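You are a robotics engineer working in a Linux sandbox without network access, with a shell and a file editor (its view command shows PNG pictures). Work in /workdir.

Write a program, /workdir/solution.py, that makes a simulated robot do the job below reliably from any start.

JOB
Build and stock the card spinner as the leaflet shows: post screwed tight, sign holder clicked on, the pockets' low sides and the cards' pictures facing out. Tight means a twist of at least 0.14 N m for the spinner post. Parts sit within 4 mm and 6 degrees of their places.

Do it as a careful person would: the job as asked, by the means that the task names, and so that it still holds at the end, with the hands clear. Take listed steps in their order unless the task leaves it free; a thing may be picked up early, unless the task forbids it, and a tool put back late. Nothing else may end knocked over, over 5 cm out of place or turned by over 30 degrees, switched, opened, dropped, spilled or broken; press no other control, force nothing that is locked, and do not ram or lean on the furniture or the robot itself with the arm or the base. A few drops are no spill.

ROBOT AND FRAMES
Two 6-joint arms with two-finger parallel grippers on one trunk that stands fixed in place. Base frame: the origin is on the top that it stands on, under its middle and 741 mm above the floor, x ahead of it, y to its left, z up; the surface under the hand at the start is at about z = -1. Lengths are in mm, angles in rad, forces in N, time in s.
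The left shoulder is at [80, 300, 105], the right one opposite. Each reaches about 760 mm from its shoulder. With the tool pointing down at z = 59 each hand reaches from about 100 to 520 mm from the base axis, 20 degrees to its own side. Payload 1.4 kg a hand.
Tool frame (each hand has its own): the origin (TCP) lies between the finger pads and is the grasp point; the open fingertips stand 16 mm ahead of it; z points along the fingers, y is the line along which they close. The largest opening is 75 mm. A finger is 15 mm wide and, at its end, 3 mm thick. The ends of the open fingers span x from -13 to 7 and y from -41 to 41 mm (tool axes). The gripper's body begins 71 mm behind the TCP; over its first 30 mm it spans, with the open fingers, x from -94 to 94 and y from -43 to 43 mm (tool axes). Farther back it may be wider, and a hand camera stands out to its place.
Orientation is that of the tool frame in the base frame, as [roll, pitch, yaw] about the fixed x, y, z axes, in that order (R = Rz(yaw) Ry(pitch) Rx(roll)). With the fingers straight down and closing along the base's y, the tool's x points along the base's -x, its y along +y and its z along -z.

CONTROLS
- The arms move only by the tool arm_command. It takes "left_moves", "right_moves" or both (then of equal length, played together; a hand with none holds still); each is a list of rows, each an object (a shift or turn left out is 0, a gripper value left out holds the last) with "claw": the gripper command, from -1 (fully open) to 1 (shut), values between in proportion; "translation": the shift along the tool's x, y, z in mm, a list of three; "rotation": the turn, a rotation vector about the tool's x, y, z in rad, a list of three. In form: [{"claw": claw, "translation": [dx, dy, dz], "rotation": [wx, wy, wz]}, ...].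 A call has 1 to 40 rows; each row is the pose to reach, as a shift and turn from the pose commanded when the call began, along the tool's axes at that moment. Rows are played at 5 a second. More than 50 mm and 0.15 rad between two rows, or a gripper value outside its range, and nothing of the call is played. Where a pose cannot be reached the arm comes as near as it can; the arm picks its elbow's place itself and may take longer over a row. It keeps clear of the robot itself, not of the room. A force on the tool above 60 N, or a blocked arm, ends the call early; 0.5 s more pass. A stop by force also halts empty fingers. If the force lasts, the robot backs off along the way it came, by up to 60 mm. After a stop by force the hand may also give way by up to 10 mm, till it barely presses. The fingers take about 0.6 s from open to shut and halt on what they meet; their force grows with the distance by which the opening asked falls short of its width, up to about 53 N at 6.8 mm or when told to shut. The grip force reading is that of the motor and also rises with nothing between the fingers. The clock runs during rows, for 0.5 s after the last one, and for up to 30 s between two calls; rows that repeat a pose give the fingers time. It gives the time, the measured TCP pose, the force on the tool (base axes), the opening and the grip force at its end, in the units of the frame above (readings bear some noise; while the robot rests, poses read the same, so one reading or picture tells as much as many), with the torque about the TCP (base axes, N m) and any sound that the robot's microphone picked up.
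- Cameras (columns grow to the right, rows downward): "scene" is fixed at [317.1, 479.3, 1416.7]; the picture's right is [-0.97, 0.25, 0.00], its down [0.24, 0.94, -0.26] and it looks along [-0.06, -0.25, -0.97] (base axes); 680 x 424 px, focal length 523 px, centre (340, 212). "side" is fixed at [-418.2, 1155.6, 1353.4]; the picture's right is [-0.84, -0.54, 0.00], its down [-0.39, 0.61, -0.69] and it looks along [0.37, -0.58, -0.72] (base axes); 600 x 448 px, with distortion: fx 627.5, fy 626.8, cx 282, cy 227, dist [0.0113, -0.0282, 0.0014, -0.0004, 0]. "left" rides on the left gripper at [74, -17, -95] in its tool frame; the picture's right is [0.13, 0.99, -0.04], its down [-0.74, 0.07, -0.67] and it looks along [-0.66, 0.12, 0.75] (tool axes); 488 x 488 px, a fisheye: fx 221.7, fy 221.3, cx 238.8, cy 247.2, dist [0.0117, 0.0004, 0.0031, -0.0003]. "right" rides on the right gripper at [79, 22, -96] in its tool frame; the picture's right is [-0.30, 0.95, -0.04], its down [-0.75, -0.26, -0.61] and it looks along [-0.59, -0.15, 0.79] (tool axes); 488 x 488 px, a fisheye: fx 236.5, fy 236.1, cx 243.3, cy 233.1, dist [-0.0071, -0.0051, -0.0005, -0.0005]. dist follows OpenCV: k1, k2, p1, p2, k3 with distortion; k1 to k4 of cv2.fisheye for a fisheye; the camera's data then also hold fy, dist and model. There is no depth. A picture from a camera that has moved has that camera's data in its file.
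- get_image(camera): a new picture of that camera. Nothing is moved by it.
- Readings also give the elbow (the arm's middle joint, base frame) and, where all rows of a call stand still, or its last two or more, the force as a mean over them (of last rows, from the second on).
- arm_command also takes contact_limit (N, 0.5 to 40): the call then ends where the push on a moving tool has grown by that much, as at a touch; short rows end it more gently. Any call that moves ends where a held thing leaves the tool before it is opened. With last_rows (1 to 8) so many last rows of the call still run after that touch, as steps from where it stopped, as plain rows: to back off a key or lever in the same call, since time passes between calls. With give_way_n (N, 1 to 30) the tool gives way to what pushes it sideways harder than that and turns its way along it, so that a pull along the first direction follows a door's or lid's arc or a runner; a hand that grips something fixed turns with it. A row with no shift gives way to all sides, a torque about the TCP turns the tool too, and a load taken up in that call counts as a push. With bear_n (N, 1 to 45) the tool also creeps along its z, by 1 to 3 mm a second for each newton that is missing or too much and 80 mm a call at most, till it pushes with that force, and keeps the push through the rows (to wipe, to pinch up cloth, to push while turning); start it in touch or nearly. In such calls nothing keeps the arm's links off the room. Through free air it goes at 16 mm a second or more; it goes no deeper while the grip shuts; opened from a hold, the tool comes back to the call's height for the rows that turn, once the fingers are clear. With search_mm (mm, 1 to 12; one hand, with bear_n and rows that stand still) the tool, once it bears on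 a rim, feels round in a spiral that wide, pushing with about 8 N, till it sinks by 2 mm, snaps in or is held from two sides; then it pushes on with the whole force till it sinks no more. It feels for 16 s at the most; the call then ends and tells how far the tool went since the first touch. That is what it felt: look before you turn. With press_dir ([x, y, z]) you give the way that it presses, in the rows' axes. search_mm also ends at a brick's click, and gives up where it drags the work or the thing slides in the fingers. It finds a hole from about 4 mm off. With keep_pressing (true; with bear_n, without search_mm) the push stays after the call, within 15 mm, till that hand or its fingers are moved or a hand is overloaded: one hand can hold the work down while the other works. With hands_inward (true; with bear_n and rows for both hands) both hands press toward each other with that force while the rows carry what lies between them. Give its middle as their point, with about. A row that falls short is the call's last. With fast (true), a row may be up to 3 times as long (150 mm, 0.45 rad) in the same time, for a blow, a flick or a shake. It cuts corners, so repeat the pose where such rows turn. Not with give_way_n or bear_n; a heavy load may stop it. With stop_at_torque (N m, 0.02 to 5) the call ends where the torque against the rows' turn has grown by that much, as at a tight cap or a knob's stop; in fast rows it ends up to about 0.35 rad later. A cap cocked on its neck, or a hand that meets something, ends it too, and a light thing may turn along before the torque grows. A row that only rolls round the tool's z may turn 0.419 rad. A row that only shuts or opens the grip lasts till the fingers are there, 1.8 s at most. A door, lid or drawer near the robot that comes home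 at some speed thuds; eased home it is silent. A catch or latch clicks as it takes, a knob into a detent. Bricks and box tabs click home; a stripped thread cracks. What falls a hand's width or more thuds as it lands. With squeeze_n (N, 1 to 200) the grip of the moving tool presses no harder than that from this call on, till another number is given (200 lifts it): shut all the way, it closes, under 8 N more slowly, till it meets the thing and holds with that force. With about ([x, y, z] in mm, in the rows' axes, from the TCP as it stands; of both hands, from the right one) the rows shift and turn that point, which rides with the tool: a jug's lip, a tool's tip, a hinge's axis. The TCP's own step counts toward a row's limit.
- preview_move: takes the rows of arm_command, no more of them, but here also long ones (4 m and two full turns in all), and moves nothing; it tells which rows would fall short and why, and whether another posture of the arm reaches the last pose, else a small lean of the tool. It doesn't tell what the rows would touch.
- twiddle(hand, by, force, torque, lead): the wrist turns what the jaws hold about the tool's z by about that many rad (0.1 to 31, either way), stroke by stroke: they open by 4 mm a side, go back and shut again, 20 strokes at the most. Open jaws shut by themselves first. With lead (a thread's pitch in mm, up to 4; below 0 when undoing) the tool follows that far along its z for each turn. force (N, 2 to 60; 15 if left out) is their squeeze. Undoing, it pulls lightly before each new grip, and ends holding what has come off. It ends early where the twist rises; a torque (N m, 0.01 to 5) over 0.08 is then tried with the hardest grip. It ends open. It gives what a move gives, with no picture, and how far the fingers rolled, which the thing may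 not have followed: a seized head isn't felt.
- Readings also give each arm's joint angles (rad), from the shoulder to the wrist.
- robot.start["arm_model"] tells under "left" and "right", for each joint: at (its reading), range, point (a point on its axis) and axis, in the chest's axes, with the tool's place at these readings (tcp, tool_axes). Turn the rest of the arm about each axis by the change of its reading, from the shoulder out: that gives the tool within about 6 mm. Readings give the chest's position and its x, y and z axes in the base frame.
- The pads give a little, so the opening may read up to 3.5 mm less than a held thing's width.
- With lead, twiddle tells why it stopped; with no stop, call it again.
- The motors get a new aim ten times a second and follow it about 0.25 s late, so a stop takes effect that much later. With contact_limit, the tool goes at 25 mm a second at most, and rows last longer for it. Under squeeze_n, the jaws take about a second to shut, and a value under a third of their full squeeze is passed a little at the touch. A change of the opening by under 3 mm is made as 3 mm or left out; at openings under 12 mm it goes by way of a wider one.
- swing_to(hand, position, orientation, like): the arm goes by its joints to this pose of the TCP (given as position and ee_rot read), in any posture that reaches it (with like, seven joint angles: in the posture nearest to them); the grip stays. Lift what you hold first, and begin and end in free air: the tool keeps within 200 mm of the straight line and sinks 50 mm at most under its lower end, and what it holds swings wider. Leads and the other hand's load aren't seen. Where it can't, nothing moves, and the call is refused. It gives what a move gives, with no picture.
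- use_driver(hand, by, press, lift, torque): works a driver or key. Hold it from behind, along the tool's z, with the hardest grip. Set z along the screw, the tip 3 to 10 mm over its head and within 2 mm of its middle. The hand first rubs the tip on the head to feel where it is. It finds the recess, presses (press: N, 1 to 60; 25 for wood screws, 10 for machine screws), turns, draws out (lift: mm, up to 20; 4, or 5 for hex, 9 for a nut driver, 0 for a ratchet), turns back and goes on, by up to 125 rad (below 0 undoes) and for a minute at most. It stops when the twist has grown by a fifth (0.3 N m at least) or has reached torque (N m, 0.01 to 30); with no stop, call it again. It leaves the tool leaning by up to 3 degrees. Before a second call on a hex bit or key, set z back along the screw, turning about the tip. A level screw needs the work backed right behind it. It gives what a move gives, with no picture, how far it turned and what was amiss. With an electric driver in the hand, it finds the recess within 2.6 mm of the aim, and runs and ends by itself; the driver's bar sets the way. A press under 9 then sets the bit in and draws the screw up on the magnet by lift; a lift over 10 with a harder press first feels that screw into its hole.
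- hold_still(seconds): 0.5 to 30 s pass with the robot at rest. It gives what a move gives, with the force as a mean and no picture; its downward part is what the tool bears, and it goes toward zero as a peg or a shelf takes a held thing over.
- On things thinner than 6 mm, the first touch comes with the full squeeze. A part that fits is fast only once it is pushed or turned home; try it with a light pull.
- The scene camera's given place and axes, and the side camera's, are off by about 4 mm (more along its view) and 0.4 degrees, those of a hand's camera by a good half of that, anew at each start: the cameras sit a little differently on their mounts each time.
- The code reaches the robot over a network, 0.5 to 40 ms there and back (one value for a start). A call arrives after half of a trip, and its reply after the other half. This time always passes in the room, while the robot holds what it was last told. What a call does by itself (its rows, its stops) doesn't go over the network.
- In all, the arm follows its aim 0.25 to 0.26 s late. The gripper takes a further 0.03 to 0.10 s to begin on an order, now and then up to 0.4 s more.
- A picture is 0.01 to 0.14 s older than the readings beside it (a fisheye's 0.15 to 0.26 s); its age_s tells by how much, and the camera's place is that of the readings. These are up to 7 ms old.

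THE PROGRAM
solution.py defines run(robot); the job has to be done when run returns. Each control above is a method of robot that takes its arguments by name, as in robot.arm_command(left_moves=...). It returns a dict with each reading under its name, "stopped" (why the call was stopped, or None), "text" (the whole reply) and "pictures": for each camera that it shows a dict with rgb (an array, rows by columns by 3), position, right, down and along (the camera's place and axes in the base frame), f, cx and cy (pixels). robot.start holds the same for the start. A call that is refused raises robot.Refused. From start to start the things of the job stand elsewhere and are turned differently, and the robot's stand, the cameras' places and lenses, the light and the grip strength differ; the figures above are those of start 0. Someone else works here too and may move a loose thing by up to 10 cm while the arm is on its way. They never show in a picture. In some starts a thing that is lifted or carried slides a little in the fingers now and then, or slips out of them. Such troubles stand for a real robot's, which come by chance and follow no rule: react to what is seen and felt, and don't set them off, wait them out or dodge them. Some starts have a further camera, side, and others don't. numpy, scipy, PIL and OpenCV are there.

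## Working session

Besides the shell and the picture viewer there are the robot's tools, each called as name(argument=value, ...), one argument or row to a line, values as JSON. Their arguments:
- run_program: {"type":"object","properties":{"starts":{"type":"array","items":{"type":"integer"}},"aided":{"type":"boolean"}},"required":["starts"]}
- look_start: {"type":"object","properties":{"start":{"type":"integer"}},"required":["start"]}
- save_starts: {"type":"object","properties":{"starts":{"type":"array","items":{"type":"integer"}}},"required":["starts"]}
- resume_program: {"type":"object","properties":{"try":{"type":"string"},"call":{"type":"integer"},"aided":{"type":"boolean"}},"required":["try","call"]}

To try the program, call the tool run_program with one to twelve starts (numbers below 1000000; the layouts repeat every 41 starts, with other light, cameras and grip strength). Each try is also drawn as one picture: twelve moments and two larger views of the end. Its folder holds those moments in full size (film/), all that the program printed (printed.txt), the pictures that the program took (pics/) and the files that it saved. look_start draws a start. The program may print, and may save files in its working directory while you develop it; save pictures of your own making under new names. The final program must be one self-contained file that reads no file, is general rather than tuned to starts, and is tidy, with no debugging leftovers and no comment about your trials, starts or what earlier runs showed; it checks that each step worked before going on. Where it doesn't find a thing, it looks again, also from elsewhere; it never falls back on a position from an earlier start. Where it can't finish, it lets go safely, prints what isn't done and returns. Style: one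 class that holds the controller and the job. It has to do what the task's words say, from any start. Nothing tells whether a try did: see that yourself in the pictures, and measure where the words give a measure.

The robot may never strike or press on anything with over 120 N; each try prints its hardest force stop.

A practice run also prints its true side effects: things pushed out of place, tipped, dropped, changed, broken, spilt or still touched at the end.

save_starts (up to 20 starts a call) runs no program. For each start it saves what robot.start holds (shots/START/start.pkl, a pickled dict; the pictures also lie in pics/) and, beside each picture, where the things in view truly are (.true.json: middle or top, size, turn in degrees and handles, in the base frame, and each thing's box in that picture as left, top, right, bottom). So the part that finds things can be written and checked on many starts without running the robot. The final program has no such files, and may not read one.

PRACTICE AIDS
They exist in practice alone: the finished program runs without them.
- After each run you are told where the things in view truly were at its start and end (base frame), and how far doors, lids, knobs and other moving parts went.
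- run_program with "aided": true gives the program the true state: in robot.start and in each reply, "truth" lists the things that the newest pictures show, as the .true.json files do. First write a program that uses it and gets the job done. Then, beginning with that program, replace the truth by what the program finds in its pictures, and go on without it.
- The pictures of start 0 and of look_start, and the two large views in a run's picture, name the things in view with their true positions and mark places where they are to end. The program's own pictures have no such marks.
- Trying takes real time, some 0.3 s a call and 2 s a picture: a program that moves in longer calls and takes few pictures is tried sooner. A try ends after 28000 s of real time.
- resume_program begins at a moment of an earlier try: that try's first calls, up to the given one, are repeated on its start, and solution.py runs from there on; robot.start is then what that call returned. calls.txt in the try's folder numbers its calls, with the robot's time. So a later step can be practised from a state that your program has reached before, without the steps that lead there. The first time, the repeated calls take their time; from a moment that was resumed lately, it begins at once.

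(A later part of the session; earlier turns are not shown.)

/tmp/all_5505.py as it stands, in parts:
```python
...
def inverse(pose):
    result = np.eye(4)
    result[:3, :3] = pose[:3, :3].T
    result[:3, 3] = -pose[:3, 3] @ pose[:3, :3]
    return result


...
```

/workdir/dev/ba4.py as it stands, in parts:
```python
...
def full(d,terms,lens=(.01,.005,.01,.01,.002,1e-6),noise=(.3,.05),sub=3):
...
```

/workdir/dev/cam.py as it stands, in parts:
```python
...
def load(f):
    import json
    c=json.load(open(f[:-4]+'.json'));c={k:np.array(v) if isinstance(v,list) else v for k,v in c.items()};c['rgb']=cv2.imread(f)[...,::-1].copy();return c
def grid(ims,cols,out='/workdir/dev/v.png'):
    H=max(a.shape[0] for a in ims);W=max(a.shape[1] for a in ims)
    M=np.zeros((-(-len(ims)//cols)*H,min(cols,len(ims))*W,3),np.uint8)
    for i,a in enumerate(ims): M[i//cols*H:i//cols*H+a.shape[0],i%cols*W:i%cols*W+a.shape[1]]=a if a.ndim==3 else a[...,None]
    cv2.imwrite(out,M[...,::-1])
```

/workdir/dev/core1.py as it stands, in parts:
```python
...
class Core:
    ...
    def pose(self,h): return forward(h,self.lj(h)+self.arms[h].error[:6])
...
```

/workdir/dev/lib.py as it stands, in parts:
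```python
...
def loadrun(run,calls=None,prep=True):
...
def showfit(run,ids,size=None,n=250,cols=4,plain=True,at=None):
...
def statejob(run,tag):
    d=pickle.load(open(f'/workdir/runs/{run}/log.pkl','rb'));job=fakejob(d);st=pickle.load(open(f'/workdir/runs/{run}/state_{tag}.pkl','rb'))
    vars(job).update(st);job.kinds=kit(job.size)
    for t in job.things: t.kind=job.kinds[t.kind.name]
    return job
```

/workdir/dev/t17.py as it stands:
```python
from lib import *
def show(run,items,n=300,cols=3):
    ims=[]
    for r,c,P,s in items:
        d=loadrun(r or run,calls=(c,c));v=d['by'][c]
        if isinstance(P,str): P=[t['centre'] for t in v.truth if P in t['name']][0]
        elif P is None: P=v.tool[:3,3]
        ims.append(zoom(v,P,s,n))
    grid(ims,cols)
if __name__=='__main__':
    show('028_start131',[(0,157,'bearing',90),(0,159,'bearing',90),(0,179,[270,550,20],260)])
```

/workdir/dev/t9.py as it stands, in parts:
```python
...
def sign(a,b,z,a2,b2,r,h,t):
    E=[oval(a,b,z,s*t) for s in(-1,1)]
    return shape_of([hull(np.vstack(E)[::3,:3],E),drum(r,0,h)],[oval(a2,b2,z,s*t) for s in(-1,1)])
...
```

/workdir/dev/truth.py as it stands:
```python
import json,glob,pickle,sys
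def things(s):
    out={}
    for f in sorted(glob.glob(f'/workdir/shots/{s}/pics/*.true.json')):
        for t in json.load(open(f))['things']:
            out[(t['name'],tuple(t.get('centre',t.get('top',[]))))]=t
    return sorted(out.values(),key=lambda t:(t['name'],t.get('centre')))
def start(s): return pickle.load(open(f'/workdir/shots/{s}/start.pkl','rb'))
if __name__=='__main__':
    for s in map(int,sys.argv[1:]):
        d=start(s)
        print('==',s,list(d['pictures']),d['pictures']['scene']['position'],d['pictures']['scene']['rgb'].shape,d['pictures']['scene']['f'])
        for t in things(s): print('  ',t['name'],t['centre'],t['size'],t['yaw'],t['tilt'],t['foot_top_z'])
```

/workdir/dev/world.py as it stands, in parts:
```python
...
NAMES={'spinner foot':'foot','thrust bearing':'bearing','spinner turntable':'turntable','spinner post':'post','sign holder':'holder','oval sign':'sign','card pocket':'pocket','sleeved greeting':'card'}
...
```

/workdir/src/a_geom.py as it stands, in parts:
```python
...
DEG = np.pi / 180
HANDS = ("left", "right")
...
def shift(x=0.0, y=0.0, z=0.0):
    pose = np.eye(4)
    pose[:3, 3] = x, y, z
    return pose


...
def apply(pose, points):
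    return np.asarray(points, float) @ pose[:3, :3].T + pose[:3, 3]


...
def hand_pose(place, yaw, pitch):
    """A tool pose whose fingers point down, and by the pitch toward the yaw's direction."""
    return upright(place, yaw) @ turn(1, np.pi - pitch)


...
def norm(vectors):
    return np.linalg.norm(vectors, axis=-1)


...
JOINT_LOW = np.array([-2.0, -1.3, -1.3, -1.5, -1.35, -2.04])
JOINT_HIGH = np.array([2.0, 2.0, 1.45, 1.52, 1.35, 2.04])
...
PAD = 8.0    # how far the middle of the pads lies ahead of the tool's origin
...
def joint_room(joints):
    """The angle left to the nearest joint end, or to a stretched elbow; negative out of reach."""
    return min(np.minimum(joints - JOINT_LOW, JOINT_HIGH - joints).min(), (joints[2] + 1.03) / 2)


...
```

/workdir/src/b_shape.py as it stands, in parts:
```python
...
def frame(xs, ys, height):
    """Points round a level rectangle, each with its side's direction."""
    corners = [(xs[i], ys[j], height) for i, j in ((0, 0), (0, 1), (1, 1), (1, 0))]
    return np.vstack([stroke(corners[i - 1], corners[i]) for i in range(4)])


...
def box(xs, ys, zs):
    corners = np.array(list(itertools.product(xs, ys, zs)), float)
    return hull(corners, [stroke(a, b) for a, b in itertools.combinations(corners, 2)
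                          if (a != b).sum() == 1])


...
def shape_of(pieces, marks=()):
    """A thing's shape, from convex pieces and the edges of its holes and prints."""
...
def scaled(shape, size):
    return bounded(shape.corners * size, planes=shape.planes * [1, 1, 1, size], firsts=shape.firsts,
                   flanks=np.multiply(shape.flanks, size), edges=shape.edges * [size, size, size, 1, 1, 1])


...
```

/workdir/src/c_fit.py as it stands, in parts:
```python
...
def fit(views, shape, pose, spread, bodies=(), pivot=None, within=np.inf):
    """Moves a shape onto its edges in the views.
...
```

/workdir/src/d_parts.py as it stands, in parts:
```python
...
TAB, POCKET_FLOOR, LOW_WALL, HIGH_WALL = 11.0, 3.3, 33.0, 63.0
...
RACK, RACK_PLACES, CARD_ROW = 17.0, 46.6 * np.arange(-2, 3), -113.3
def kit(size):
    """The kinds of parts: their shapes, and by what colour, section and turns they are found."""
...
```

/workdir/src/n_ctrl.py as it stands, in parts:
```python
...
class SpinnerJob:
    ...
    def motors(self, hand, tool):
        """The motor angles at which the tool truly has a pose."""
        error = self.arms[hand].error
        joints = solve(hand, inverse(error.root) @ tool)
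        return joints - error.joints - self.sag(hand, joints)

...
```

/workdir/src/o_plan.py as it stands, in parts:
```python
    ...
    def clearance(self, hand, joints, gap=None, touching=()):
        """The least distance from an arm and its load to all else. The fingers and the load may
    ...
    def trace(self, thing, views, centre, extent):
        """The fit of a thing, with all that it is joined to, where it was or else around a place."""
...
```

```bash
cd /workdir/dev; python3 - <<'E'
from world import *
o=[]
for s in range(41):
    T={t['name']:t for t in things(s)}
    c=[t for t in things(s) if t['name']=='sleeved greeting'];z=max(c[0]['size'])/120.5*1.01;K=kit(z)
    fl=np.median([t['centre'][2] for t in things(s) if t['name']=='card pocket'])-z*(RACK+26)
    o.append('%d:'%s+' '.join('%.0f%s'%(T[n]['centre'][2]-K[NAMES[n]].shape.middle[2]-fl,'t%d'%T[n]['tilt'] if T[n]['tilt'] else '') if n in T else '?' for n in('thrust bearing','spinner post','sign holder','oval sign','spinner turntable')))
print(' | '.join(o))
E
```

```text
0:9 9 9 9 9 | 1:9 9 -1 9 9 | 2:10 10 10 10 10 | 3:9 10 8 9 9 | 4:7 8 8 8 8 | 5:9 10 9 10 10 | 6:8 9 8 9 8 | 7:8 9 9 9 9 | 8:7 8 8 8 8 | 9:9 9 9 9 9 | 10:9 9 9 8 8 | 11:9 9 9 8 8 | 12:7 8 8 8 8 | 13:8 9 8 9 8 | 14:8 9 8 9 9 | 15:8 9 9 8 9 | 16:8 10 8 9 9 | 17:8 10 9 9 9 | 18:7 9 8 8 8 | 19:7 8 8 8 8 | 20:9 9 9 9 9 | 21:8 8 8 8 8 | 22:8 8 8 9 9 | 23:9 10 9 9 10 | 24:8 9 8 8 9 | 25:8 9 8 9 9 | 26:9 9 9 9 9 | 27:7 8 8 8 8 | 28:9 9 9 9 9 | 29:7 9 8 8 8 | 30:8 9 9 9 9t5 | 31:9 9 9 9 9 | 32:9 10 9 10 10 | 33:8 9 -1 8 9 | 34:4t18 9 8 9 8 | 35:8 9 8 8 9t1 | 36:8 9 8 9 9 | 37:7 8 8 8 8 | 38:9 9 8 9 9 | 39:8 9 9 10 9 | 40:8 8 8 9 8
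```

```bash
cd /workdir; dev/tt 041_start210 "MOVE|MISHAP|SPIN|route.*None|FOUND|TRACE" 130; dev/tt 041_start232 "MOVE|MISHAP|SPIN|route.*None|FOUND|TRACE" 130
```

```text
MOVE bearing left 1.28 to foot pitch 32 0. 0. 11. call 110 t 182.8
MOVE turntable left 1.2 to foot pitch 40 0. 0. 28. call 179 t 306.0
MISHAP the foot is no longer where it was call 195
TRACE foot 0.42
FOUND foot 0.42 528 -1.8 -2.5 2.8 0. 0. 0. err -3.8 -3.9 0.3 tilt 0.0/0
MOVE turntable left 0.61 to foot pitch 40 -0. 0. 26. call 211 t 368.7
MOVE post right 0.79 to foot pitch 40 0. 0. 71. call 272 t 460.5
MOVE pocket left 1.61 to turntable pitch 48 -5. 0. 55. call 555 t 869.0
SPIN right pocket 48 48.0
MOVE pocket left 1.9 to turntable pitch 48 -5. 0. 55. call 635 t 1030.1
SPIN right pocket -120 -72.0
SPIN left pocket -48 -48.0
MOVE pocket left 2.27 to turntable pitch 48 -5. 0. 55. call 732 t 1227.2
MOVE pocket right 5.32 to turntable pitch 32 -5. -17. 55. call 780 t 1322.0
MOVE bearing left 0.46 to foot pitch 32 0. 0. 11. call 113 t 195.0
MOVE turntable left 0.43 to foot pitch 32 0. 0. 24. call 167 t 302.3
MOVE post left 0.59 to foot pitch 40 0. 0. 77. call 227 t 398.5
MOVE pocket right 0.9 to turntable pitch 0 -4. 0. 47. call 501 t 796.3
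MOVE pocket right 0.93 to turntable pitch 16 -4. 0. 47. call 545 t 884.4
MOVE pocket left 0.99 to turntable pitch 48 -4. 0. 47. call 588 t 966.0
MOVE pocket right 1.7 to turntable pitch 16 -4. 0. 47. call 627 t 1044.8
SPIN right pocket -96 -96.0
MISHAP the pocket is not between the fingers call 678
TRACE turntable 0.42
FOUND turntable 0.42 3966 0.3 1.1 -0.2 0. -0. -0.2 err -2.2 -2.3 -2.8 yaw -1 tilt 0.0/0
TRACE pocket 0.47 0.47
FOUND pocket 0.47 2601 0.8 -0.9 -0.2 0. -0. -0.2 err -2.5 -3.9 -4.2 yaw 1 tilt 0.0/0
SPIN right pocket -96 -96.0
MISHAP the pocket is not between the fingers call 728
TRACE turntable 0.38
FOUND turntable 0.39 3957 0.8 1. -0.1 0. -0. -0.4 err -1.9 -2. -3.1 yaw -1 tilt 0.0/0
TRACE pocket 0.46 0.46
FOUND pocket 0.46 3125 -0.6 0.8 0.1 -0. -0. -0. err -3.1 -3.1 -4.1 yaw 1 tilt 0.0/0
SPIN right pocket -96 -96.0
MISHAP the pocket is not between the fingers call 775
route right None -0.9 -0.55 -0.05 1.4 -0. -0. 
route right None -0.9 -0.55 -0.05 1.4 -0. -0. 
TRACE turntable 0.44
FOUND turntable 0.44 3778 0.5 0.6 0.8 0. -0. -0.3 err -1.9 -2.4 -2.4 yaw -1 tilt 0.0/0
TRACE pocket 0.48 0.48
FOUND pocket 0.48 2792 0.7 -0.3 -0.6 -0. -0. 0.1 err -2.4 -3.4 -4.7 yaw 1 tilt 0.0/0
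SPIN right pocket -96 -96.0
MISHAP the pocket is not between the fingers call 822
TRACE turntable 0.44 0.44
FOUND turntable 0.44 4017 0.5 0.8 -0.2 0. -0. -0.3 err -1.8 -2.3 -2.8 yaw -1 tilt 0.0/0
TRACE pocket 0.49 0.49
FOUND pocket 0.49 3124 0.2 -0.4 -0. -0. -0. -0.2 err -2.3 -3.8 -4.7 yaw 0 tilt 0.0/0
SPIN right pocket -96 -96.0
MISHAP the pocket is not between the fingers call 871
```

```bash
cd /workdir; dev/seg 041_start232 636 678 150 | grep -v "anchor\|^stack" | sed -E 's/share ([0-9.]+ ){20,}/share .. /'; cd dev; rm -f v.png; python3 - <<'E'
from t17 import *
d=loadrun('041_start232',calls=(630,700),prep=False)
for v in d['views']: print(v.call,v.hand,[(t['centre'],t['yaw'],t['tilt']) for t in v.truth or [] if t['name']=='card pocket' and norm(np.subtract(t['centre'][:2],[325,-30]))<35])
E
```

```text
 636 r lift 6 375.7 -151 80.4 lag 1 -0.7 -2.6 F -1 0 0 gap 2.7 35.5
 637 r follow<travel 40 309 42.8 107.3 lag -1 0.6 -2.3 F 3 4 1 gap 2.7 35.3
 638 r follow<travel 1 311.5 39.9 106.2 lag -0.8 0.7 -2.3 F 2 2 0 gap 2.7 36.2
 639 l follow<travel 18 259.3 191.2 143.7 lag -0.3 1.7 -0.9 F -1 -1 0 gap 75 0.1
fit 85 pocket 641 643 share 0.53 438 d 1 0.4 -3 0.4 -0.5 -0 err -1.9 -3 0.3 yaw -1 tilt 0.2/1
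fit 86 pocket 641 643 share .. 0.
 settle 0.4 -0.6 -0.2 0 -0.3 0.8 bias 0.4 -0.6 -0.2
fit 87 pocket 647 649 share 0.56 436 d 0.2 -0.1 0.8 0.1 0.2 -0 err -2.3 -3 -0.8 yaw -1 tilt 0.3/1
fit 88 pocket 647 649 share .. 0.
 650 r enter 2 312.5 39 100.9 lag -0.5 -0.4 -3.4 F -2 -2 -2 gap 2.7 35.5
 651 r enter 2 312.9 39.4 100.1 lag 0.2 -0.2 -1.2 F 0 1 0 gap 2.7 35.9
 652 r enter 2 312.9 39.5 97.9 lag 0.1 -0.3 -0.5 F 2 4 1 gap 2.7 35.5
 653 r enter 2 313.3 39.4 95.2 lag -0.2 -0 -0.2 F 1 0 -1 gap 2.7 35.7
 654 r enter 2 313.3 39.8 92.3 lag 0.3 -0.2 0 F 2 1 1 gap 2.7 35.7
 655 r enter 2 313.2 39.7 89.1 lag 0.4 -0.4 -0.2 F 1 0 -1 gap 2.7 35.3
PECK pocket -0.5 0.2 -0.2 0.1 3.3 aim 3.64 mouth 9.64
 656 r slide_home 4 313.5 39.7 85.7 lag 0.2 -0 1.9 F 1 2 2 gap 2.7 35.4
 657 r slide_home 2 313.5 39.7 85.4 lag 0.8 -0.4 1.6 F 2 2 4 gap 2.7 35.6
HOME -0.5 -0.5 -0.5 2.24
 658 r let_go<carry_out 1 313.6 39.9 85.5 lag -0.5 0.9 1.6 F -3 -4 0 gap 2.7 36
 659 r let_go<carry_out 1 313.3 40.1 85.8 lag 0.3 -0.1 0.8 F 0 1 1 gap 2.7 35.6
 660 r move_fingers<let_go 4 313.3 40.1 85.4 lag 0.2 -0.1 0.4 F 0 1 1 gap 16.7 0
 661 r let_go 6 308.1 32.7 114 lag -0.2 0.1 -4.5 F 1 1 0 gap 16.7 0.1
fit 89 pocket 663 665 share 0.56 451 d -0.4 0.1 0.2 -0.2 0.5 -0.2 err -1.7 -2.5 -1 yaw -1 tilt 0.6/0
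fit 90 pocket 663 665 share 0.56 0.42 0.32 451 d -0.4 0.1 -4.7 -0.3 0.5 -0.2 err -1.7 -2.5 -0.9 yaw -1 tilt 0.6/0
DONE pocket 0.56 451 0.56 -0.4 0.1 0.2 -0.2 0.5 -0.2 err -1.8 -2.2 -1.3 yaw -1 tilt 0.0/0 set
 666 l follow<travel 18 171.5 445.2 315.1 lag -1 0.3 -0.8 F -1 0 -1 gap 75 0
 667 r follow<travel 25 163 -453.9 318.9 lag 0.1 -0 1.3 F -2 -1 -2 gap 16.7 0
STATE pocket2 667
SPIN right pocket -96 -96.0
 668 r follow<travel 26 320.8 -39.7 119.2 lag -0.8 -2.6 0.3 F 0 -1 -1 gap 16.7 0
 settle -0.1 1 -2.7 -1.2 0 -0.1 bias -0.1 1 -2.7
 673 r take_hold 5 322.2 -38.3 92.3 lag 1.1 -1.5 2.4 F 0 1 -1 gap 16.7 0
 settle -1.2 0.3 0.1 -1.3 0.2 0.3 0.3 0.4 2.1 0.4 0.4 0.4 bias -2 1.8 -0.9
 678 r move_fingers<take_hold 4 320.5 -37.8 87 lag 0.7 -1 -0.7 F 0 1 0 gap 0 39.4
MISHAP the pocket is not between the fingers call 678
STATE mishap678 678
630 right [([327.0, -31.0, 64.0], -50.0, 20)]
641 right [([327.0, -31.0, 64.0], -50.0, 20)]
643 left [([327.0, -31.0, 64.0], -50.0, 20)]
647 right [([327.0, -31.0, 64.0], -50.0, 20)]
649 left [([327.0, -31.0, 64.0], -50.0, 20)]
663 right [([327.0, -30.0, 64.0], -51.0, 21)]
665 left [([327.0, -30.0, 64.0], -51.0, 21)]
670 right [([327.0, -30.0, 64.0], -51.0, 21)]
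684 left [([327.0, -30.0, 64.0], -51.0, 21)]
687 left [([327.0, -30.0, 64.0], -51.0, 21)]
690 left [([327.0, -30.0, 64.0], -51.0, 21)]
693 left [([327.0, -30.0, 64.0], -51.0, 21)]
696 right [([327.0, -30.0, 64.0], -51.0, 21)]
699 right [([327.0, -30.0, 64.0], -51.0, 21)]
```

```bash
cd /workdir; dev/seg 041_start232 596 627 150 | grep -v "anchor\|^stack [0-9]" | sed -E 's/share ([0-9.]+ ){20,}/share .. /'; cd dev; rm -f v.png; python3 - <<'E'
from t17 import *
d=loadrun('041_start232',calls=(596,630),prep=False)
for v in d['views']: print(v.call,v.hand,[(t['centre'],t['yaw'],t['tilt']) for t in v.truth or [] if t['name']=='card pocket' and norm(np.subtract(t['centre'][:2],[325,-30]))<35])
C=[v.call for v in d['views']][-5:]
show('041_start232',[(0,c,[320,-35,55],150) for c in C]+[(0,670,[320,-35,55],150)])
E
```

```text
 596 l move_fingers<take_hold 4 256.3 -175.4 60.4 lag -0.5 0.5 2 F -1 1 1 gap 2.6 35.3
 597 l lift 7 256.3 -176.1 78 lag -0.6 0.3 -6.3 F 0 1 -1 gap 2.6 35.4
 598 l follow<travel 26 374.9 72 111.7 lag -0.7 1.3 2.7 F 1 -1 1 gap 2.6 35.4
 599 r follow<travel 22 364.6 -76.8 211.4 lag 1.3 -1.3 0.5 F -1 -1 -1 gap 75 0.1
fit 78 pocket 601 603 share 0.57 268 d -0.5 0.1 -1.4 -0 0.3 -0.1 err -2.4 -2.9 -1.8 yaw -0 tilt 0.2/1
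fit 79 pocket 601 603 share .. 0.24
 settle 1.4 -0.3 -2.2 0.3 0.1 0.8 bias 1.4 -0.3 -2.2
fit 80 pocket 607 609 share 0.57 275 d 0.1 -0.2 0.1 0.3 0.1 -0.2 err -1.8 -3.8 -2.1 yaw -0 tilt 0.4/0
fit 81 pocket 607 609 share .. 0
 610 l enter 2 377.1 72.1 99.9 lag -1.2 1.4 -1.8 F 0 0 0 gap 2.6 35.8
 611 l enter 2 377.5 71.9 99.9 lag -1.2 0.6 1.2 F 0 0 0 gap 2.6 35.5
 612 l enter 2 377.4 71.8 97 lag -0.9 0.9 1.3 F 0 -1 0 gap 2.6 35.2
 613 l enter 2 377.1 72.3 94.5 lag -1.4 1 1.8 F -1 0 0 gap 2.6 36
 614 l enter 2 377.4 71.1 90.3 lag -1 0.2 0.6 F -1 2 0 gap 2.6 35.5
 615 l enter 2 377.1 71 87.7 lag -1.3 0.1 1 F 1 0 2 gap 2.6 35.5
PECK pocket 0.8 -0.0 -0.2 -0.1 2.4 aim 3.64 mouth 9.64
 616 l slide_home 4 378.2 70.5 85.1 lag -0.1 -0.5 4 F 0 -1 1 gap 2.6 35.5
 617 l slide_home 2 377.6 70.3 83.8 lag -0.4 -0.1 2.7 F 0 -1 4 gap 2.6 35.3
HOME -0.9 -0.9 -1.4 2.24
 618 l let_go<carry_out 1 378.2 70.2 84.5 lag -0.2 -0.7 3.3 F 0 1 0 gap 2.6 35.6
 619 l let_go<carry_out 1 377.9 70.2 84.4 lag -0.2 0.1 1 F 0 1 1 gap 2.6 36
 620 l move_fingers<let_go 4 377.9 70.6 84.4 lag -0.3 0.3 1 F 1 0 0 gap 16.6 0.1
 621 l let_go 5 378.4 69.9 107.9 lag -0.5 0.5 -4.6 F 0 0 0 gap 16.6 0
fit 82 pocket 623 625 share 0.69 287 d 0.1 -0.1 0.2 0.1 -0.2 0.4 err -1.2 -2 -2 yaw -1 tilt 0.2/0
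fit 83 pocket 623 625 share 0.69 0.44 0.36 286 d 0.2 -0.1 -4.7 0.1 -0.2 0.3 err -1.2 -2 -1.9 yaw -1 tilt 0.3/0
DONE pocket 0.69 287 0.69 0.1 -0.1 0.2 0.1 -0.2 0.4 err -1.4 -2.1 -2.2 yaw -1 tilt 0.0/0 set
 626 l follow<travel 17 173.7 445.8 314.1 lag 1.1 0.9 -1.7 F -1 1 -3 gap 16.6 0
 627 r follow<travel 22 164.1 -456 316.5 lag 1.2 -2 -1 F 0 1 -2 gap 75 0.2
STATE pocket3 627
MOVE pocket right 1.7 to turntable pitch 16 -4 0 47 call 627
601 left [([327.0, -31.0, 64.0], -50.0, 19)]
603 right [([327.0, -31.0, 64.0], -50.0, 19)]
607 left [([327.0, -31.0, 64.0], -50.0, 19)]
609 right [([327.0, -31.0, 64.0], -50.0, 19)]
623 left [([327.0, -31.0, 64.0], -50.0, 20)]
625 right [([327.0, -31.0, 64.0], -50.0, 20)]
630 right [([327.0, -31.0, 64.0], -50.0, 20)]
```

View /workdir/dev/v.png

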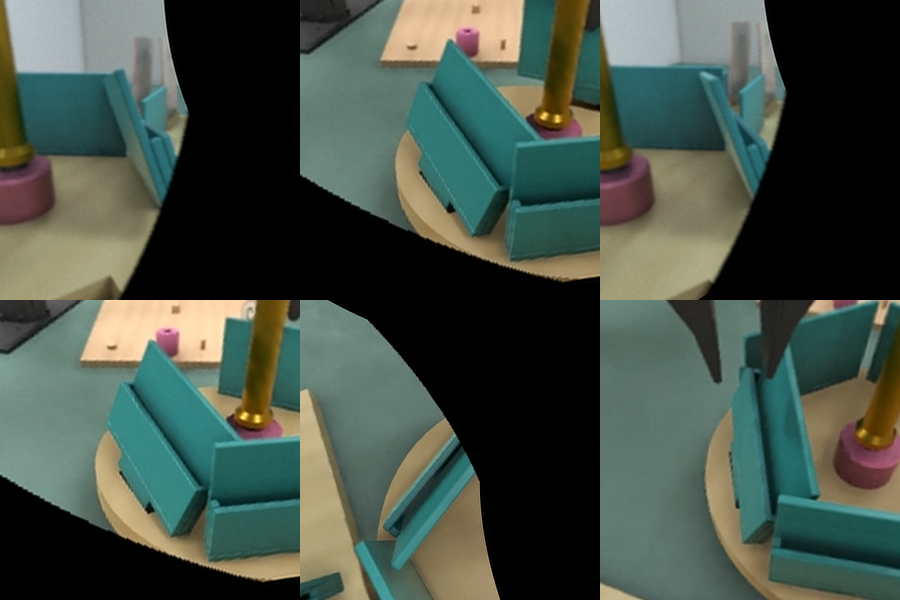

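```bash
cd /workdir; cd dev; python3 - <<'E'
from t17 import *
d=loadrun('041_start232',calls=(510,600),prep=False)
for v in d['views']: print(v.call,v.hand,[(t['centre'],t['yaw'],t['tilt']) for t in v.truth or [] if t['name']=='card pocket' and t['centre'][1]>-100])
E
cd ..; dev/seg 041_start232 533 557 150 | grep -v "anchor\|^stack [0-9]" | sed -E 's/share ([0-9.]+ ){20,}/share .. /'
```

```text
513 right [([321.0, -36.0, 83.0], -47.0, 1)]
515 left [([321.0, -36.0, 83.0], -47.0, 1)]
523 right [([320.0, -36.0, 77.0], -47.0, 0)]
525 left [([320.0, -36.0, 77.0], -47.0, 0)]
541 right [([321.0, -38.0, 64.0], -49.0, 9)]
543 left [([321.0, -38.0, 64.0], -49.0, 9)]
548 right [([321.0, -38.0, 64.0], -49.0, 9)]
558 right [([327.0, -31.0, 64.0], -50.0, 18), ([398.0, -55.0, 82.0], 23.0, 0)]
560 left [([327.0, -31.0, 64.0], -50.0, 18), ([398.0, -55.0, 82.0], 23.0, 0)]
568 right [([327.0, -31.0, 64.0], -50.0, 18), ([398.0, -53.0, 74.0], 24.0, 0)]
570 left [([327.0, -31.0, 64.0], -50.0, 18), ([398.0, -53.0, 74.0], 24.0, 0)]
584 right [([327.0, -31.0, 64.0], -50.0, 19), ([399.0, -53.0, 58.0], 24.0, 0)]
586 left [([327.0, -31.0, 64.0], -50.0, 19), ([399.0, -53.0, 58.0], 24.0, 0)]
591 left [([327.0, -31.0, 64.0], -50.0, 19), ([399.0, -53.0, 58.0], 24.0, 0)]
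 533 r slide_home 2 319.6 -34.6 95.2 lag 1.4 -1 5.8 F 0 0 3 gap 2.5 34.9
 534 r slide_home 2 319.8 -34.9 94.8 lag 1.6 -1.3 5.4 F 1 0 6 gap 2.5 35.2
 535 r slide_home 2 319.7 -35.3 94.5 lag 1.9 -2 5.1 F 1 0 7 gap 2.5 34.8
HOME -0.7 0.2 2.4 4.74
 536 r let_go<carry_out 2 319.1 -34 95.5 lag 0.9 -0.4 6 F 1 0 1 gap 2.5 35
 537 r let_go<carry_out 1 319 -34.1 95.6 lag 0.5 -0.5 2.1 F 1 1 2 gap 2.5 35.3
 538 r move_fingers<let_go 4 318.9 -34.4 95.4 lag 0.1 -0.5 1.9 F 0 0 1 gap 16.5 0.1
 539 r let_go 5 317.8 -33.1 120.6 lag 0.4 -0.6 -0.7 F 3 3 2 gap 16.5 0.1
fit 68 pocket 541 543 share 0.37 390 d 0.4 3.4 2 -1.4 -0.1 -0.7 err -1.7 -3.2 -5.4 yaw -1 tilt 1.4/9
fit 69 pocket 541 543 share 0.36 0.37 0.38 401 d 1.7 -2.9 0.3 -0.5 0.5 -0.6 err -7.2 0.8 7.9 yaw -1 tilt 0.7/9
DONE pocket 0.37 390 0.38 0.4 3.4 2 -1.4 -0.1 -0.7 err -4 0 -7.4 yaw -0 tilt 0.0/9 set
 544 l follow<travel 12 172 445.6 315 lag -0.6 0.7 -0.8 F 0 -2 -4 gap 74.8 0
 545 r follow<travel 17 162.6 -455.5 316.8 lag -0.2 -1.5 -0.7 F 1 1 0 gap 16.5 0
STATE pocket5 545
MOVE pocket right 0.93 to turntable pitch 16 -4 0 47 call 545
 546 r follow<travel 26 337 -164.1 94.7 lag 0.7 -0.4 2.2 F 1 0 1 gap 16.5 0
fit 70 pocket 548 share 0.69 146 d -0 -0.5 0 0 0 -0.2 err -2.5 -3.4 -2.7 yaw 0 tilt 0.0/0
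 settle -0.7 1 -2.8 0.3 0.3 1.2 bias -0.7 1 -2.8
 551 r take_hold 5 335.3 -163.1 65.3 lag -0.3 -0 1.5 F 2 0 1 gap 16.5 0
 settle -0.1 -0.7 0.4 bias -0.7 1 -2.8
 553 r move_fingers<take_hold 4 335.7 -162.5 60.9 lag 0.4 -0.1 1.1 F 0 1 1 gap 2.7 34.8
 554 r lift 6 334.5 -163.1 80.3 lag -0.8 -1.1 -2.9 F 0 0 -1 gap 2.7 35.7
 555 r follow<travel 23 392.9 -55.4 110 lag -0.3 -1.7 1.1 F -2 -1 0 gap 2.7 35.6
 556 l follow<travel 17 326.9 79 145.1 lag 1.5 1.2 0.1 F 1 1 1 gap 74.8 0
fit 71 pocket 558 560 share 0.52 265 d -0.7 0.5 0 -0.3 -0.2 0.2 err -1.9 -3 -2.4 yaw -0 tilt 0.5/0
fit 72 pocket 558 560 share .. 0.3
 settle -0.7 0.8 -3.1 -0.3 -0.7 0.9 1.3 0.4 3.1 -0.1 -0.6 -2.1 0.7 0 0.6 0.2 -0.2 0.2 bias 0.4 0.1 -1.3
fit 73 pocket 568 570 share 0.49 258 d 0.1 0.1 -0.1 -0.1 0.1 0.2 err -2.4 -2.8 -2.6 yaw -1 tilt 0.2/0
fit 74 pocket 568 570 share .. 0.
```

```bash
cd /workdir; dev/seg 041_start232 502 532 150 | sed -E 's/share ([0-9.]+ ){20,}/share .. /'; cd dev; rm -f v.png; python3 -c "
from lib import *
showfit('041_start232',[66,68],size=130,n=260,cols=4)"
```

```text
 502 r follow<travel 25 295.8 -170.2 93.4 lag -0.4 0.4 1.1 F -1 -1 -1 gap 17.3 0
fit 63 pocket 504 share 0.59 185 d -0.4 0.3 -0 -0 0 -0.3 err -2.6 -1.9 -3.1 yaw 0 tilt 0.0/0
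 settle -0.5 -0.4 -1.5 bias 0 0 0
 506 r take_hold 5 295.9 -170.1 68.3 lag 0.4 -0.2 1.8 F 0 1 0 gap 17.3 0.1
 settle -0.1 0.1 -1.8 bias 0 0 0
 508 r move_fingers<take_hold 4 295.7 -170.1 62.9 lag 0.5 -0.6 0.5 F 0 1 1 gap 2.5 35.5
 509 r lift 7 296.5 -169.8 85.4 lag 0.9 0.3 -2.5 F 0 0 -1 gap 2.5 35.2
 510 r follow<travel 37 321.8 -36.9 112.3 lag 0.5 -0.7 1.2 F 0 -1 0 gap 2.5 35
 511 l follow<travel 12 226.1 146.6 191 lag -2.6 1.4 -0.2 F 2 0 1 gap 74.8 0.1
stack 513 515 0.72 0.63 0.72 508 moved 0.6 -1 -0.1 -0.1 err -1.9 -2.6 -2.7 yaw 0 tilt 0.0/0
 anchor right 0.72 511 -0.1 0 0.1
 anchor right 0.74 93 0.2 0 -0.1
 anchor left 0.63 574 0.8 -1.5 0.6
 anchor left 0.62 120 0 -0.2 -0 
stack own err -2 -2.7 -2.8 yaw 0 tilt 0.0/0 anchor
fit 64 pocket 513 515 share 0.45 288 d -0.5 0.1 1.3 -0.3 -0.4 0.2 err -1.3 -4.4 -5 yaw -1 tilt 0.8/1
fit 65 pocket 513 515 share .. 0.4
 settle -1.7 0.3 -3.3 0.2 1.3 2.1 -0.3 0.8 0.6 -0.6 0.4 -0.5 0.9 0.3 1.3 0 -0.3 -0.6 bias -1.6 2.2 -0.8
stack 523 525 0.74 0.63 0.74 493 moved -0.9 0.9 -0.1 0.2 err -3 -1.7 -2.8 yaw 0 tilt 0.0/0
 anchor right 0.74 493 -0 0 0.1
 anchor right 0.75 93 0.1 0 -0.1
 anchor left 0.62 561 -0 -0.7 0.3
 anchor left 0.57 108 -0 -0.2 -0 
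stack own err -3.1 -1.8 -2.8 yaw 0 tilt 0.0/0 anchor
fit 66 pocket 523 525 share 0.47 321 d -0 0.1 1.7 -0.3 0.1 0.1 err -1.8 -3 -6.4 yaw -1 tilt 0.4/0
fit 67 pocket 523 525 share .. 0.
 526 r enter 2 320.8 -35.3 108.9 lag 2 -1.5 -1 F -1 -1 0 gap 2.5 35.2
 527 r enter 2 319.9 -35.7 106.7 lag 1.1 -1.9 -0.2 F 1 1 1 gap 2.5 35.2
 528 r enter 2 320.5 -35.2 105.3 lag 1.8 -1.6 1.3 F 1 1 0 gap 2.5 35.8
 529 r enter 2 319.8 -35 101.3 lag 1.5 -1.4 0.4 F -1 -1 0 gap 2.5 34.9
 530 r enter 2 319.8 -35 98.5 lag 1.6 -1.4 0.6 F 0 0 -1 gap 2.5 35.3
 531 r enter 2 319.8 -35 96.4 lag 1.6 -1.4 1.5 F 0 0 1 gap 2.5 35.4
 532 r enter 2 319.9 -34.5 95.2 lag 1.7 -0.8 3.3 F 2 2 4 gap 2.5 35.3
PECK pocket -0.2 -0.0 -0.8 -0.5 3.1 aim 0.64 mouth 9.64
```

View /workdir/dev/v.png

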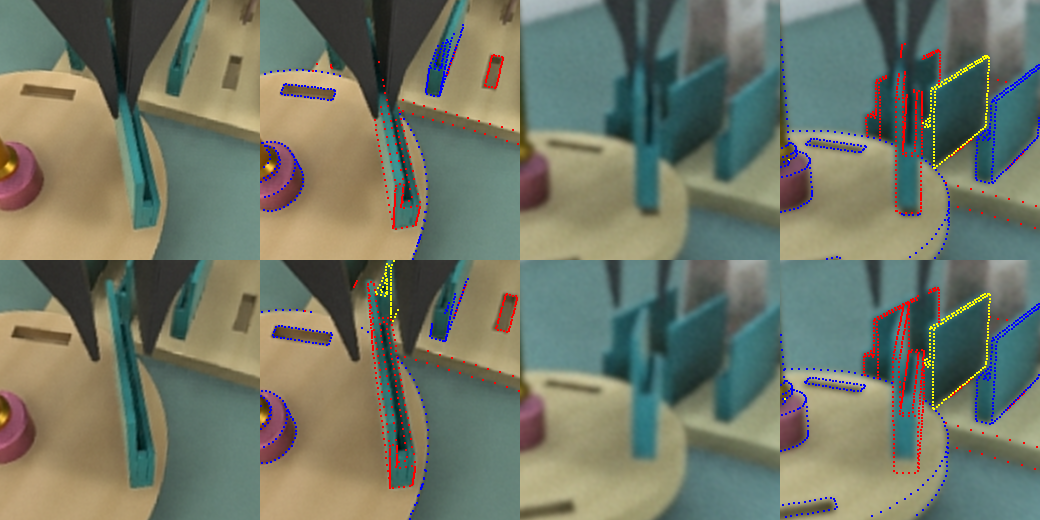

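```bash
cd /workdir; for k in bearing turntable post pocket card holder sign; do echo -n "$k: "; grep -h "^DONE $k" runs/0{28,31,41}_start*/trace.txt | python3 -c "
import sys,re,numpy as np
np.set_printoptions(precision=2,suppress=True,linewidth=200)
R=np.array([[float(x) for x in l.split()[2:5]]+[float(x) for x in re.search(r'\[(.*?)\]',l).group(1).split()] for l in sys.stdin])
print(len(R),'share',np.sort(R[:,0])[:6],np.median(R[:,0]),'dev p50/p95/max',*np.percentile(abs(R[:,3:]),[50,95,100],axis=0).round(1))"; done; cd dev; cat > t41.py <<'E'
from lib import *
R=[]
for run in sorted(glob.glob('/workdir/runs/0[34]1_start*')):
    try: X=pickle.load(open(run+'/log.pkl','rb'))
    except Exception: continue
    by={v['call']:v for v in X['views']};last=None;E=X['extra']
    for i,x in enumerate(E):
        if x['name']==sys.argv[1] and len(x['calls'])==2 and x['pivot'] is not None and E[i-1]['calls']!=x['calls'] or x['name']=='card'==sys.argv[1] and len(x['calls'])==2 and x['pivot'] is not None and E[i-1]['name']=='pocket':
            T=[t for c in x['calls'] for t in by[c]['truth'] or [] if 'centre' in t];K=kit(x['size'])
            def err(k,p,n):
                c=apply(p,K[k].shape.middle);return min((c-t['centre'] for t in T if t['name']==n),key=norm)
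            base=err('turntable',[p for k,p in x['others'] if k=='turntable'][0],'spinner turntable');n={'pocket':'card pocket','card':'sleeved greeting'}[x['name']]
            own=apply(inverse(x['pose']),by[min(x['calls'])]['pose'][:3,3]);e=apply(inverse(x['pose']),by[max(x['calls'])]['pose'][:3,3])
            f=np.array([1,np.sign(own[1]),1])
            first=last is None or min(x['calls'])-last>22;last=min(x['calls'])
            R.append((int(run[-3:]),i,first,abs(e[0])/norm(e),norm(e),*(err(x['name'],x['start'],n)-base)@x['pose'][:3,:3]*f,*(err(x['name'],x['pose'],n)-base)@x['pose'][:3,:3]*f))
R=np.array(R);F=R[:,2]>0;L=np.r_[F[1:],True]
print(F.sum(),'prior mean',R[F,5:8].mean(0),'sd',R[F,5:8].std(0),'| fit mean',R[L,8:].mean(0),'sd',R[L,8:].std(0))
for a,b in((0,.3),(.3,.6),(.6,1)):
    m=L&(R[:,3]>a)&(R[:,3]<=b);print(a,m.sum(),'dist',R[m,4].mean().round(),R[m,8:].mean(0),R[m,8:].std(0),abs(R[m,8:]).max(0))
print(R[L&(abs(R[:,9])>1.7)])
E
python3 t41.py pocket; python3 t41.py card | head -4
```

```text
bearing: turntable: post: pocket: card: holder: sign: 51 prior mean [ 0.06 -0.54  0.65] sd [0.72 0.9  3.54] | fit mean [-0.02 -0.53  0.36] sd [0.48 0.58 0.86]
0 10 dist 338.0 [ 0.08 -0.87 -0.21] [0.52 0.74 1.41] [1.15 1.89 3.54]
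0.3 5 dist 278.0 [ 0.26 -0.36  0.72] [0.33 0.22 0.45] [0.76 0.68 1.21]
0.6 36 dist 329.0 [-0.08 -0.46  0.47] [0.46 0.53 0.58] [0.87 1.64 1.75]
[[210.    95.     0.     0.05 404.43   0.57  -2.12  -0.57   0.24  -1.89  -0.65]
 [232.    66.     0.     0.01 337.25   0.11  -1.78  -1.85  -0.09  -1.76  -3.54]]
35 prior mean [-0.35 -0.13 -0.46] sd [0.68 0.98 1.02] | fit mean [-0.38  0.12 -0.4 ] sd [0.51 0.61 1.4 ]Traceback (most recent call last):
  File "<string>", line 4, in <module>
    R=np.array([[float(x) for x in l.split()[2:5]]+[float(x) for x in re.search(r'\[(.*?)\]',l).group(1).split()] for l in sys.stdin])
                 ~~~~~^^^
ValueError: could not convert string to float: '['
Traceback (most recent call last):
  File "<string>", line 4, in <module>
    R=np.array([[float(x) for x in l.split()[2:5]]+[float(x) for x in re.search(r'\[(.*?)\]',l).group(1).split()] for l in sys.stdin])
                 ~~~~~^^^
ValueError: could not convert string to float: '['
Traceback (most recent call last):
  File "<string>", line 4, in <module>
    R=np.array([[float(x) for x in l.split()[2:5]]+[float(x) for x in re.search(r'\[(.*?)\]',l).group(1).split()] for l in sys.stdin])
                 ~~~~~^^^
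ValueError: could not convert string to float: '[-0.1'
Traceback (most recent call last):
  File "<string>", line 4, in <module>
    R=np.array([[float(x) for x in l.split()[2:5]]+[float(x) for x in re.search(r'\[(.*?)\]',l).group(1).split()] for l in sys.stdin])
                 ~~~~~^^^
ValueError: could not convert string to float: '['
Traceback (most recent call last):
  File "<string>", line 4, in <module>
    R=np.array([[float(x) for x in l.split()[2:5]]+[float(x) for x in re.search(r'\[(.*?)\]',l).group(1).split()] for l in sys.stdin])
                 ~~~~~^^^
ValueError: could not convert string to float: '[-0.8'
Traceback (most recent call last):
  File "<string>", line 4, in <module>
    R=np.array([[float(x) for x in l.split()[2:5]]+[float(x) for x in re.search(r'\[(.*?)\]',l).group(1).split()] for l in sys.stdin])
                 ~~~~~^^^
ValueError: could not convert string to float: '['
Traceback (most recent call last):
  File "<string>", line 4, in <module>
    R=np.array([[float(x) for x in l.split()[2:5]]+[float(x) for x in re.search(r'\[(.*?)\]',l).group(1).split()] for l in sys.stdin])
                 ~~~~~^^^
ValueError: could not convert string to float: '['
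/workdir/dev/t41.py:20: RuntimeWarning: Mean of empty slice.
  m=L&(R[:,3]>a)&(R[:,3]<=b);print(a,m.sum(),'dist',R[m,4].mean().round(),R[m,8:].mean(0),R[m,8:].std(0),abs(R[m,8:]).max(0))
numpy/_core/_methods.py:144: RuntimeWarning: invalid value encountered in scalar divide
  ret = ret.dtype.type(ret / rcount)
numpy/_core/_methods.py:136: RuntimeWarning: invalid value encountered in divide
  ret = um.true_divide(
numpy/_core/_methods.py:222: RuntimeWarning: Degrees of freedom <= 0 for slice
  ret = _var(a, axis=axis, dtype=dtype, out=out, ddof=ddof,
numpy/_core/_methods.py:180: RuntimeWarning: invalid value encountered in divide
  arrmean = um.true_divide(arrmean, div, out=arrmean,
numpy/_core/_methods.py:211: RuntimeWarning: invalid value encountered in divide
  ret = um.true_divide(
Traceback (most recent call last):
  File "/workdir/dev/t41.py", line 20, in <module>
    m=L&(R[:,3]>a)&(R[:,3]<=b);print(a,m.sum(),'dist',R[m,4].mean().round(),R[m,8:].mean(0),R[m,8:].std(0),abs(R[m,8:]).max(0))
                                                                                                           ~~~~~~~~~~~~~~~~^^^
ValueError: zero-size array to reduction operation maximum which has no identity
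```

```bash
cd /workdir; cat > dev/done.py <<'E'
import sys,re,glob,numpy as np
np.set_printoptions(precision=2,suppress=True,linewidth=200)
L=[l for r in sys.argv[1:] for f in glob.glob('/workdir/runs/%s*/trace.txt'%r) for l in open(f) if l.startswith('DONE')]
for k in 'bearing turntable post pocket card holder sign'.split():
    R=np.array([[float(x) for x in l.split()[2:5]]+[float(x) for x in re.search(r'\[(.*?)\]',l).group(1).split()] for l in L if l.split()[1]==k])
    if len(R): print(k,len(R),'share',np.sort(R[:,0])[:5],np.median(R[:,0]),'dev p90/max',*np.percentile(abs(R[:,3:]),[90,100],axis=0).round(1))
E
python3 dev/done.py 031 041; cd dev; cat > t42.py <<'E'
from lib import *
def pk(w,hi=63,lo=33,t=6.3): return shape_of([box((-t,-3.1),(-w,w),(0,hi)),box((-3.1,t),(-w,w),(0,lo)),box((-4,4),(-19.5,19.5),(-TAB,0))],[frame((-3.1,3.1),(3.2-w,w-3.2),lo)])
M={'48.8':pk(48.8),'48.3':pk(48.3),'47.8':pk(47.8),'47.3':pk(47.3),'hi62.3':pk(47.8,62.3),'hi63.7':pk(47.8,63.7),'lo32.3':pk(47.8,63,32.3),'lo33.7':pk(47.8,63,33.7)}
R=[]
for run in sorted(glob.glob('/workdir/runs/0[34]1_start*')):
    try: X=pickle.load(open(run+'/log.pkl','rb'))
    except Exception: continue
    E=[x for i,x in enumerate(X['extra']) if x['name']=='pocket' and len(x['calls'])==2 and x['pivot'] is not None and X['extra'][i-1]['calls']!=x['calls']]
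    for x in E[1::4]:
        d=loadrun(run.split('/')[-1],(min(x['calls']),max(x['calls'])))
        for c in sorted(x['calls']):
            R.append([fit([d['by'][c]],scaled(s,x['size']),x['pose'],[.7,.7,.7,.005,.005,.005,0]).share for s in M.values()])
    if E: print(round(x['size'],3),[np.array(t['size'])/x['size'] for t in d['by'][c].truth if t['name']=='card pocket'][0],end=' ')
R=np.array(R);print('\n',list(M),R[::2].mean(0).round(3)*10,R[1::2].mean(0)*10)
E
python3 t42.py
```

```text
bearing 21 share [0.32 0.35 0.42 0.44 0.48] 0.59 dev p90/max [ 0.8  0.7 34.3  0.7  0.7  0. ] [ 2.8  0.9 46.1  1.1  0.9  0. ]
turntable 17 share [0.7  0.72 0.72 0.73 0.73] 0.77 dev p90/max [0.3 0.2 0.2 0.2 0.4 0.3] [1.3 0.3 0.3 0.2 3.  1. ]
post 14 share [0.58 0.6  0.63 0.67 0.67] 0.705 dev p90/max [0.3 0.3 0.7 0.4 0.3 0. ] [0.4 0.5 0.9 0.4 0.3 0. ]
pocket 56 share [0.37 0.43 0.44 0.47 0.49] 0.635 dev p90/max [0.6 1.  1.6 0.8 1.4 0.6] [1.  3.4 2.7 1.4 2.4 1.2]
card 41 share [0.47 0.53 0.55 0.55 0.55] 0.65 dev p90/max [2.1 0.9 1.2 0.4 3.  1.3] [3.8 1.5 2.2 0.7 4.1 2.2]
holder 8 share [0.42 0.44 0.44 0.45 0.55] 0.5 dev p90/max [0.3 0.1 0.1 0.2 0.7 0. ] [0.4 0.2 0.1 0.3 0.7 0. ]
sign 9 share [0.14 0.4  0.41 0.44 0.49] 0.49 dev p90/max [0.8 0.6 0.5 0.5 0.7 0.6] [1.4 1.1 0.6 0.9 1.2 0.8]
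0.873 [97.4  12.6  74.48] 0.935 [97.28 12.83 74.83] 0.962 [97.71 12.47 74.84] 0.945 [97.33 12.7  74.06] 0.983 [97.65 12.21 74.25] 1.016 [97.43 12.79 74.79] 0.876 [97.01 12.55 74.19] 0.925 [97.25 12.97 74.55] 0.883 [97.41 12.46 74.76] 0.916 [97.12 13.09 74.2 ] 0.945 [97.33 12.69 74.05] 
 ['48.8', '48.3', '47.8', '47.3', 'hi62.3', 'hi63.7', 'lo32.3', 'lo33.7'] [6.13 6.21 6.25 6.28 6.14 6.27 6.28 6.  ] [5.09 5.72 5.98 5.74 6.29 5.68 5.98 5.96]
```

```bash
cd /workdir/dev; export OMP_NUM_THREADS=1 OPENBLAS_NUM_THREADS=1; cat > t43.py <<'E'
from lib import *
job=statejob('041_start210','fail')
t=[p for p in job.pockets if p.on is job.rack][0]
def cell(h,tool,T):
    j=job.motors(h,tool)
    return ' J%d%5.2f'%(np.argmin(np.minimum(j-JOINT_LOW,JOINT_HIGH-j)),joint_room(j)) if joint_room(j)<.03 else ' %4.0f/%-2d'%(job.clearance(h,j,17,T),job.why)
for h in HANDS:
   for yaw in (90,-90):
      print(h[0],yaw,''.join(cell(h,t.pose@hand_pose(job.size*np.array([-4.7,0,54]),yaw*DEG,p*DEG)@shift(z=-PAD),[t]) for p in range(-32,73,16)))
C=job.clutter.data;L=apply(inverse(job.rack.pose),C);m=(abs(L[:,0])<200)&(abs(L[:,1]+50)<220);print(len(C),L[m].round())
E
python3 t43.py; cd ..; dev/seg 041_start210 190 195; sed -n '/    def route/,/    def travel/p' src/o_plan.py | sed -n 22,36p
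```

```text
l 90  J5-0.37 J5-0.35 J5-0.38 J5-0.45 J3-0.61 J3-0.83 J3-1.05
l -90  J3-0.55 J3-0.35 J3-0.17 J3-0.09 J2-0.09 J2-0.08  -26/8 
r 90   -23/8   -12/2   -10/2   -16/2   -10/2    -6/9   -16/11
r -90   -24/9   -12/9   -12/2   -12/2  J5-0.13 J5-0.38 J5-0.65
12102 [[-110.  -46.  308.]
 [-110.  -46.  308.]
 [-110.  -46.  308.]
 [-110.  -45.  308.]]
 190 l follow<travel 26 372 -87.3 126.9 lag -2.1 2.4 -1.9 F -2 2 -4 gap 38.2 55.6
 191 r follow<travel 16 403.2 -290.6 231.8 lag -1 -1.6 -0.7 F -2 1 -1 gap 75 0.1
stack 193 195 0.26 0.3 0.3 150 moved -0.1 1.2 0.1 0 err -2.1 -0.1 -2.4 tilt 0.0/0
MISHAP the foot is no longer where it was call 195
STATE mishap195 195
            return [way for way in ways if joint_room(way) >= 0]

        for margin in (25, 15, 7):
            if clear(start, goal, margin):
                return [goal]
            outs, ins = ([end] + [way for way in escapes(end) if clear(end, way, margin)]
                         for end in (start, goal))
            pairs = sorted(itertools.product(outs, ins),
                           key=lambda pair: norm(np.diff([start, *pair, goal], axis=0)).sum())
            for out, back in pairs:
                if clear(out, back, margin):
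                    return [way for way in (out, back) if way is not start and way is not goal] + [goal]
        # Failing that, these ways branch out at random till two of them meet.
        trees = [[ways[:1]] + [[ways[0], way] for way in ways[1:]] for ways in (outs, ins)]
        for side in [0, 1] * 250:
```

```bash
cd /workdir/dev; export OMP_NUM_THREADS=1 OPENBLAS_NUM_THREADS=1; sed -n '/^def point_cloud/,/^def \|^# ---/p' ../src/a_geom.py; rm -f v.png; cat > t44.py <<'E'
from lib import *
ims=[]
for run in sorted(glob.glob('/workdir/runs/0[34]1_start*')):
    try: job=statejob(run.split('/')[-1],'survey')
    except Exception as e: continue
    C=job.clutter.data;U=C[np.unique((C/6).round(),axis=0,return_index=True)[1]];n=KDTree(U).query_ball_point(U,35,return_length=True)
    L=apply(inverse(job.rack.pose),U);m=(n<7)&(L[:,2]>70)&(U[:,0]>0)&(U[:,0]<560)&(abs(U[:,1])<700)
    print(run[-3:],len(U),(n<7).sum(),np.c_[L[m],n[m]].round().astype(int).tolist()[:5])
    im=np.full((180,330,3),255,np.uint8)
    for p,k in zip(U,n): cv2.circle(im,(int(165-p[1]/6),int(150-p[0]/6)),1 if k>=7 else 2,(0,0,0) if k>=7 else (255,0,0),-1)
    for t in job.things: cv2.circle(im,(int(165-t.pose[1,3]/6),int(150-t.pose[0,3]/6)),2,(0,160,0),-1)
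    cv2.putText(im,run[-3:],(2,175),0,.4,(0,0,255));ims.append(im)
grid(ims[-12:],3)
E
python3 t44.py
```

```text
168 1397 15 []
186 1800 5 []
191 1512 11 []
192 1795 12 [[-59, 724, 83, 2]]
198 2082 9 [[-71, 758, 94, 6]]
200 873 18 [[336, 268, 258, 1], [332, 181, 262, 4]]
204 871 20 [[186, -62, 91, 4], [187, -59, 96, 4], [189, -62, 87, 4], [190, -57, 93, 4], [299, 261, 207, 2]]
206 1888 15 []
210 1868 22 [[-110, -46, 308, 1], [243, -87, 83, 6], [240, -88, 85, 6], [244, -87, 80, 6], [244, -91, 87, 6]]
232 1554 24 [[42, 757, 78, 2], [43, 763, 76, 2]]
235 1504 18 []
238 1424 31 [[232, 105, 86, 6], [233, 105, 87, 6], [232, 107, 81, 6], [233, 110, 86, 6], [234, 104, 86, 6]]
239 1821 13 [[-25, 755, 73, 3], [-25, 760, 71, 4]]
241 1040 24 [[294, 213, 198, 6], [298, 216, 198, 6], [297, 215, 198, 6], [299, 216, 197, 6], [302, 213, 206, 6]]
245 1076 9 [[287, 270, 194, 3], [329, 265, 265, 2], [330, 266, 265, 2]]
```

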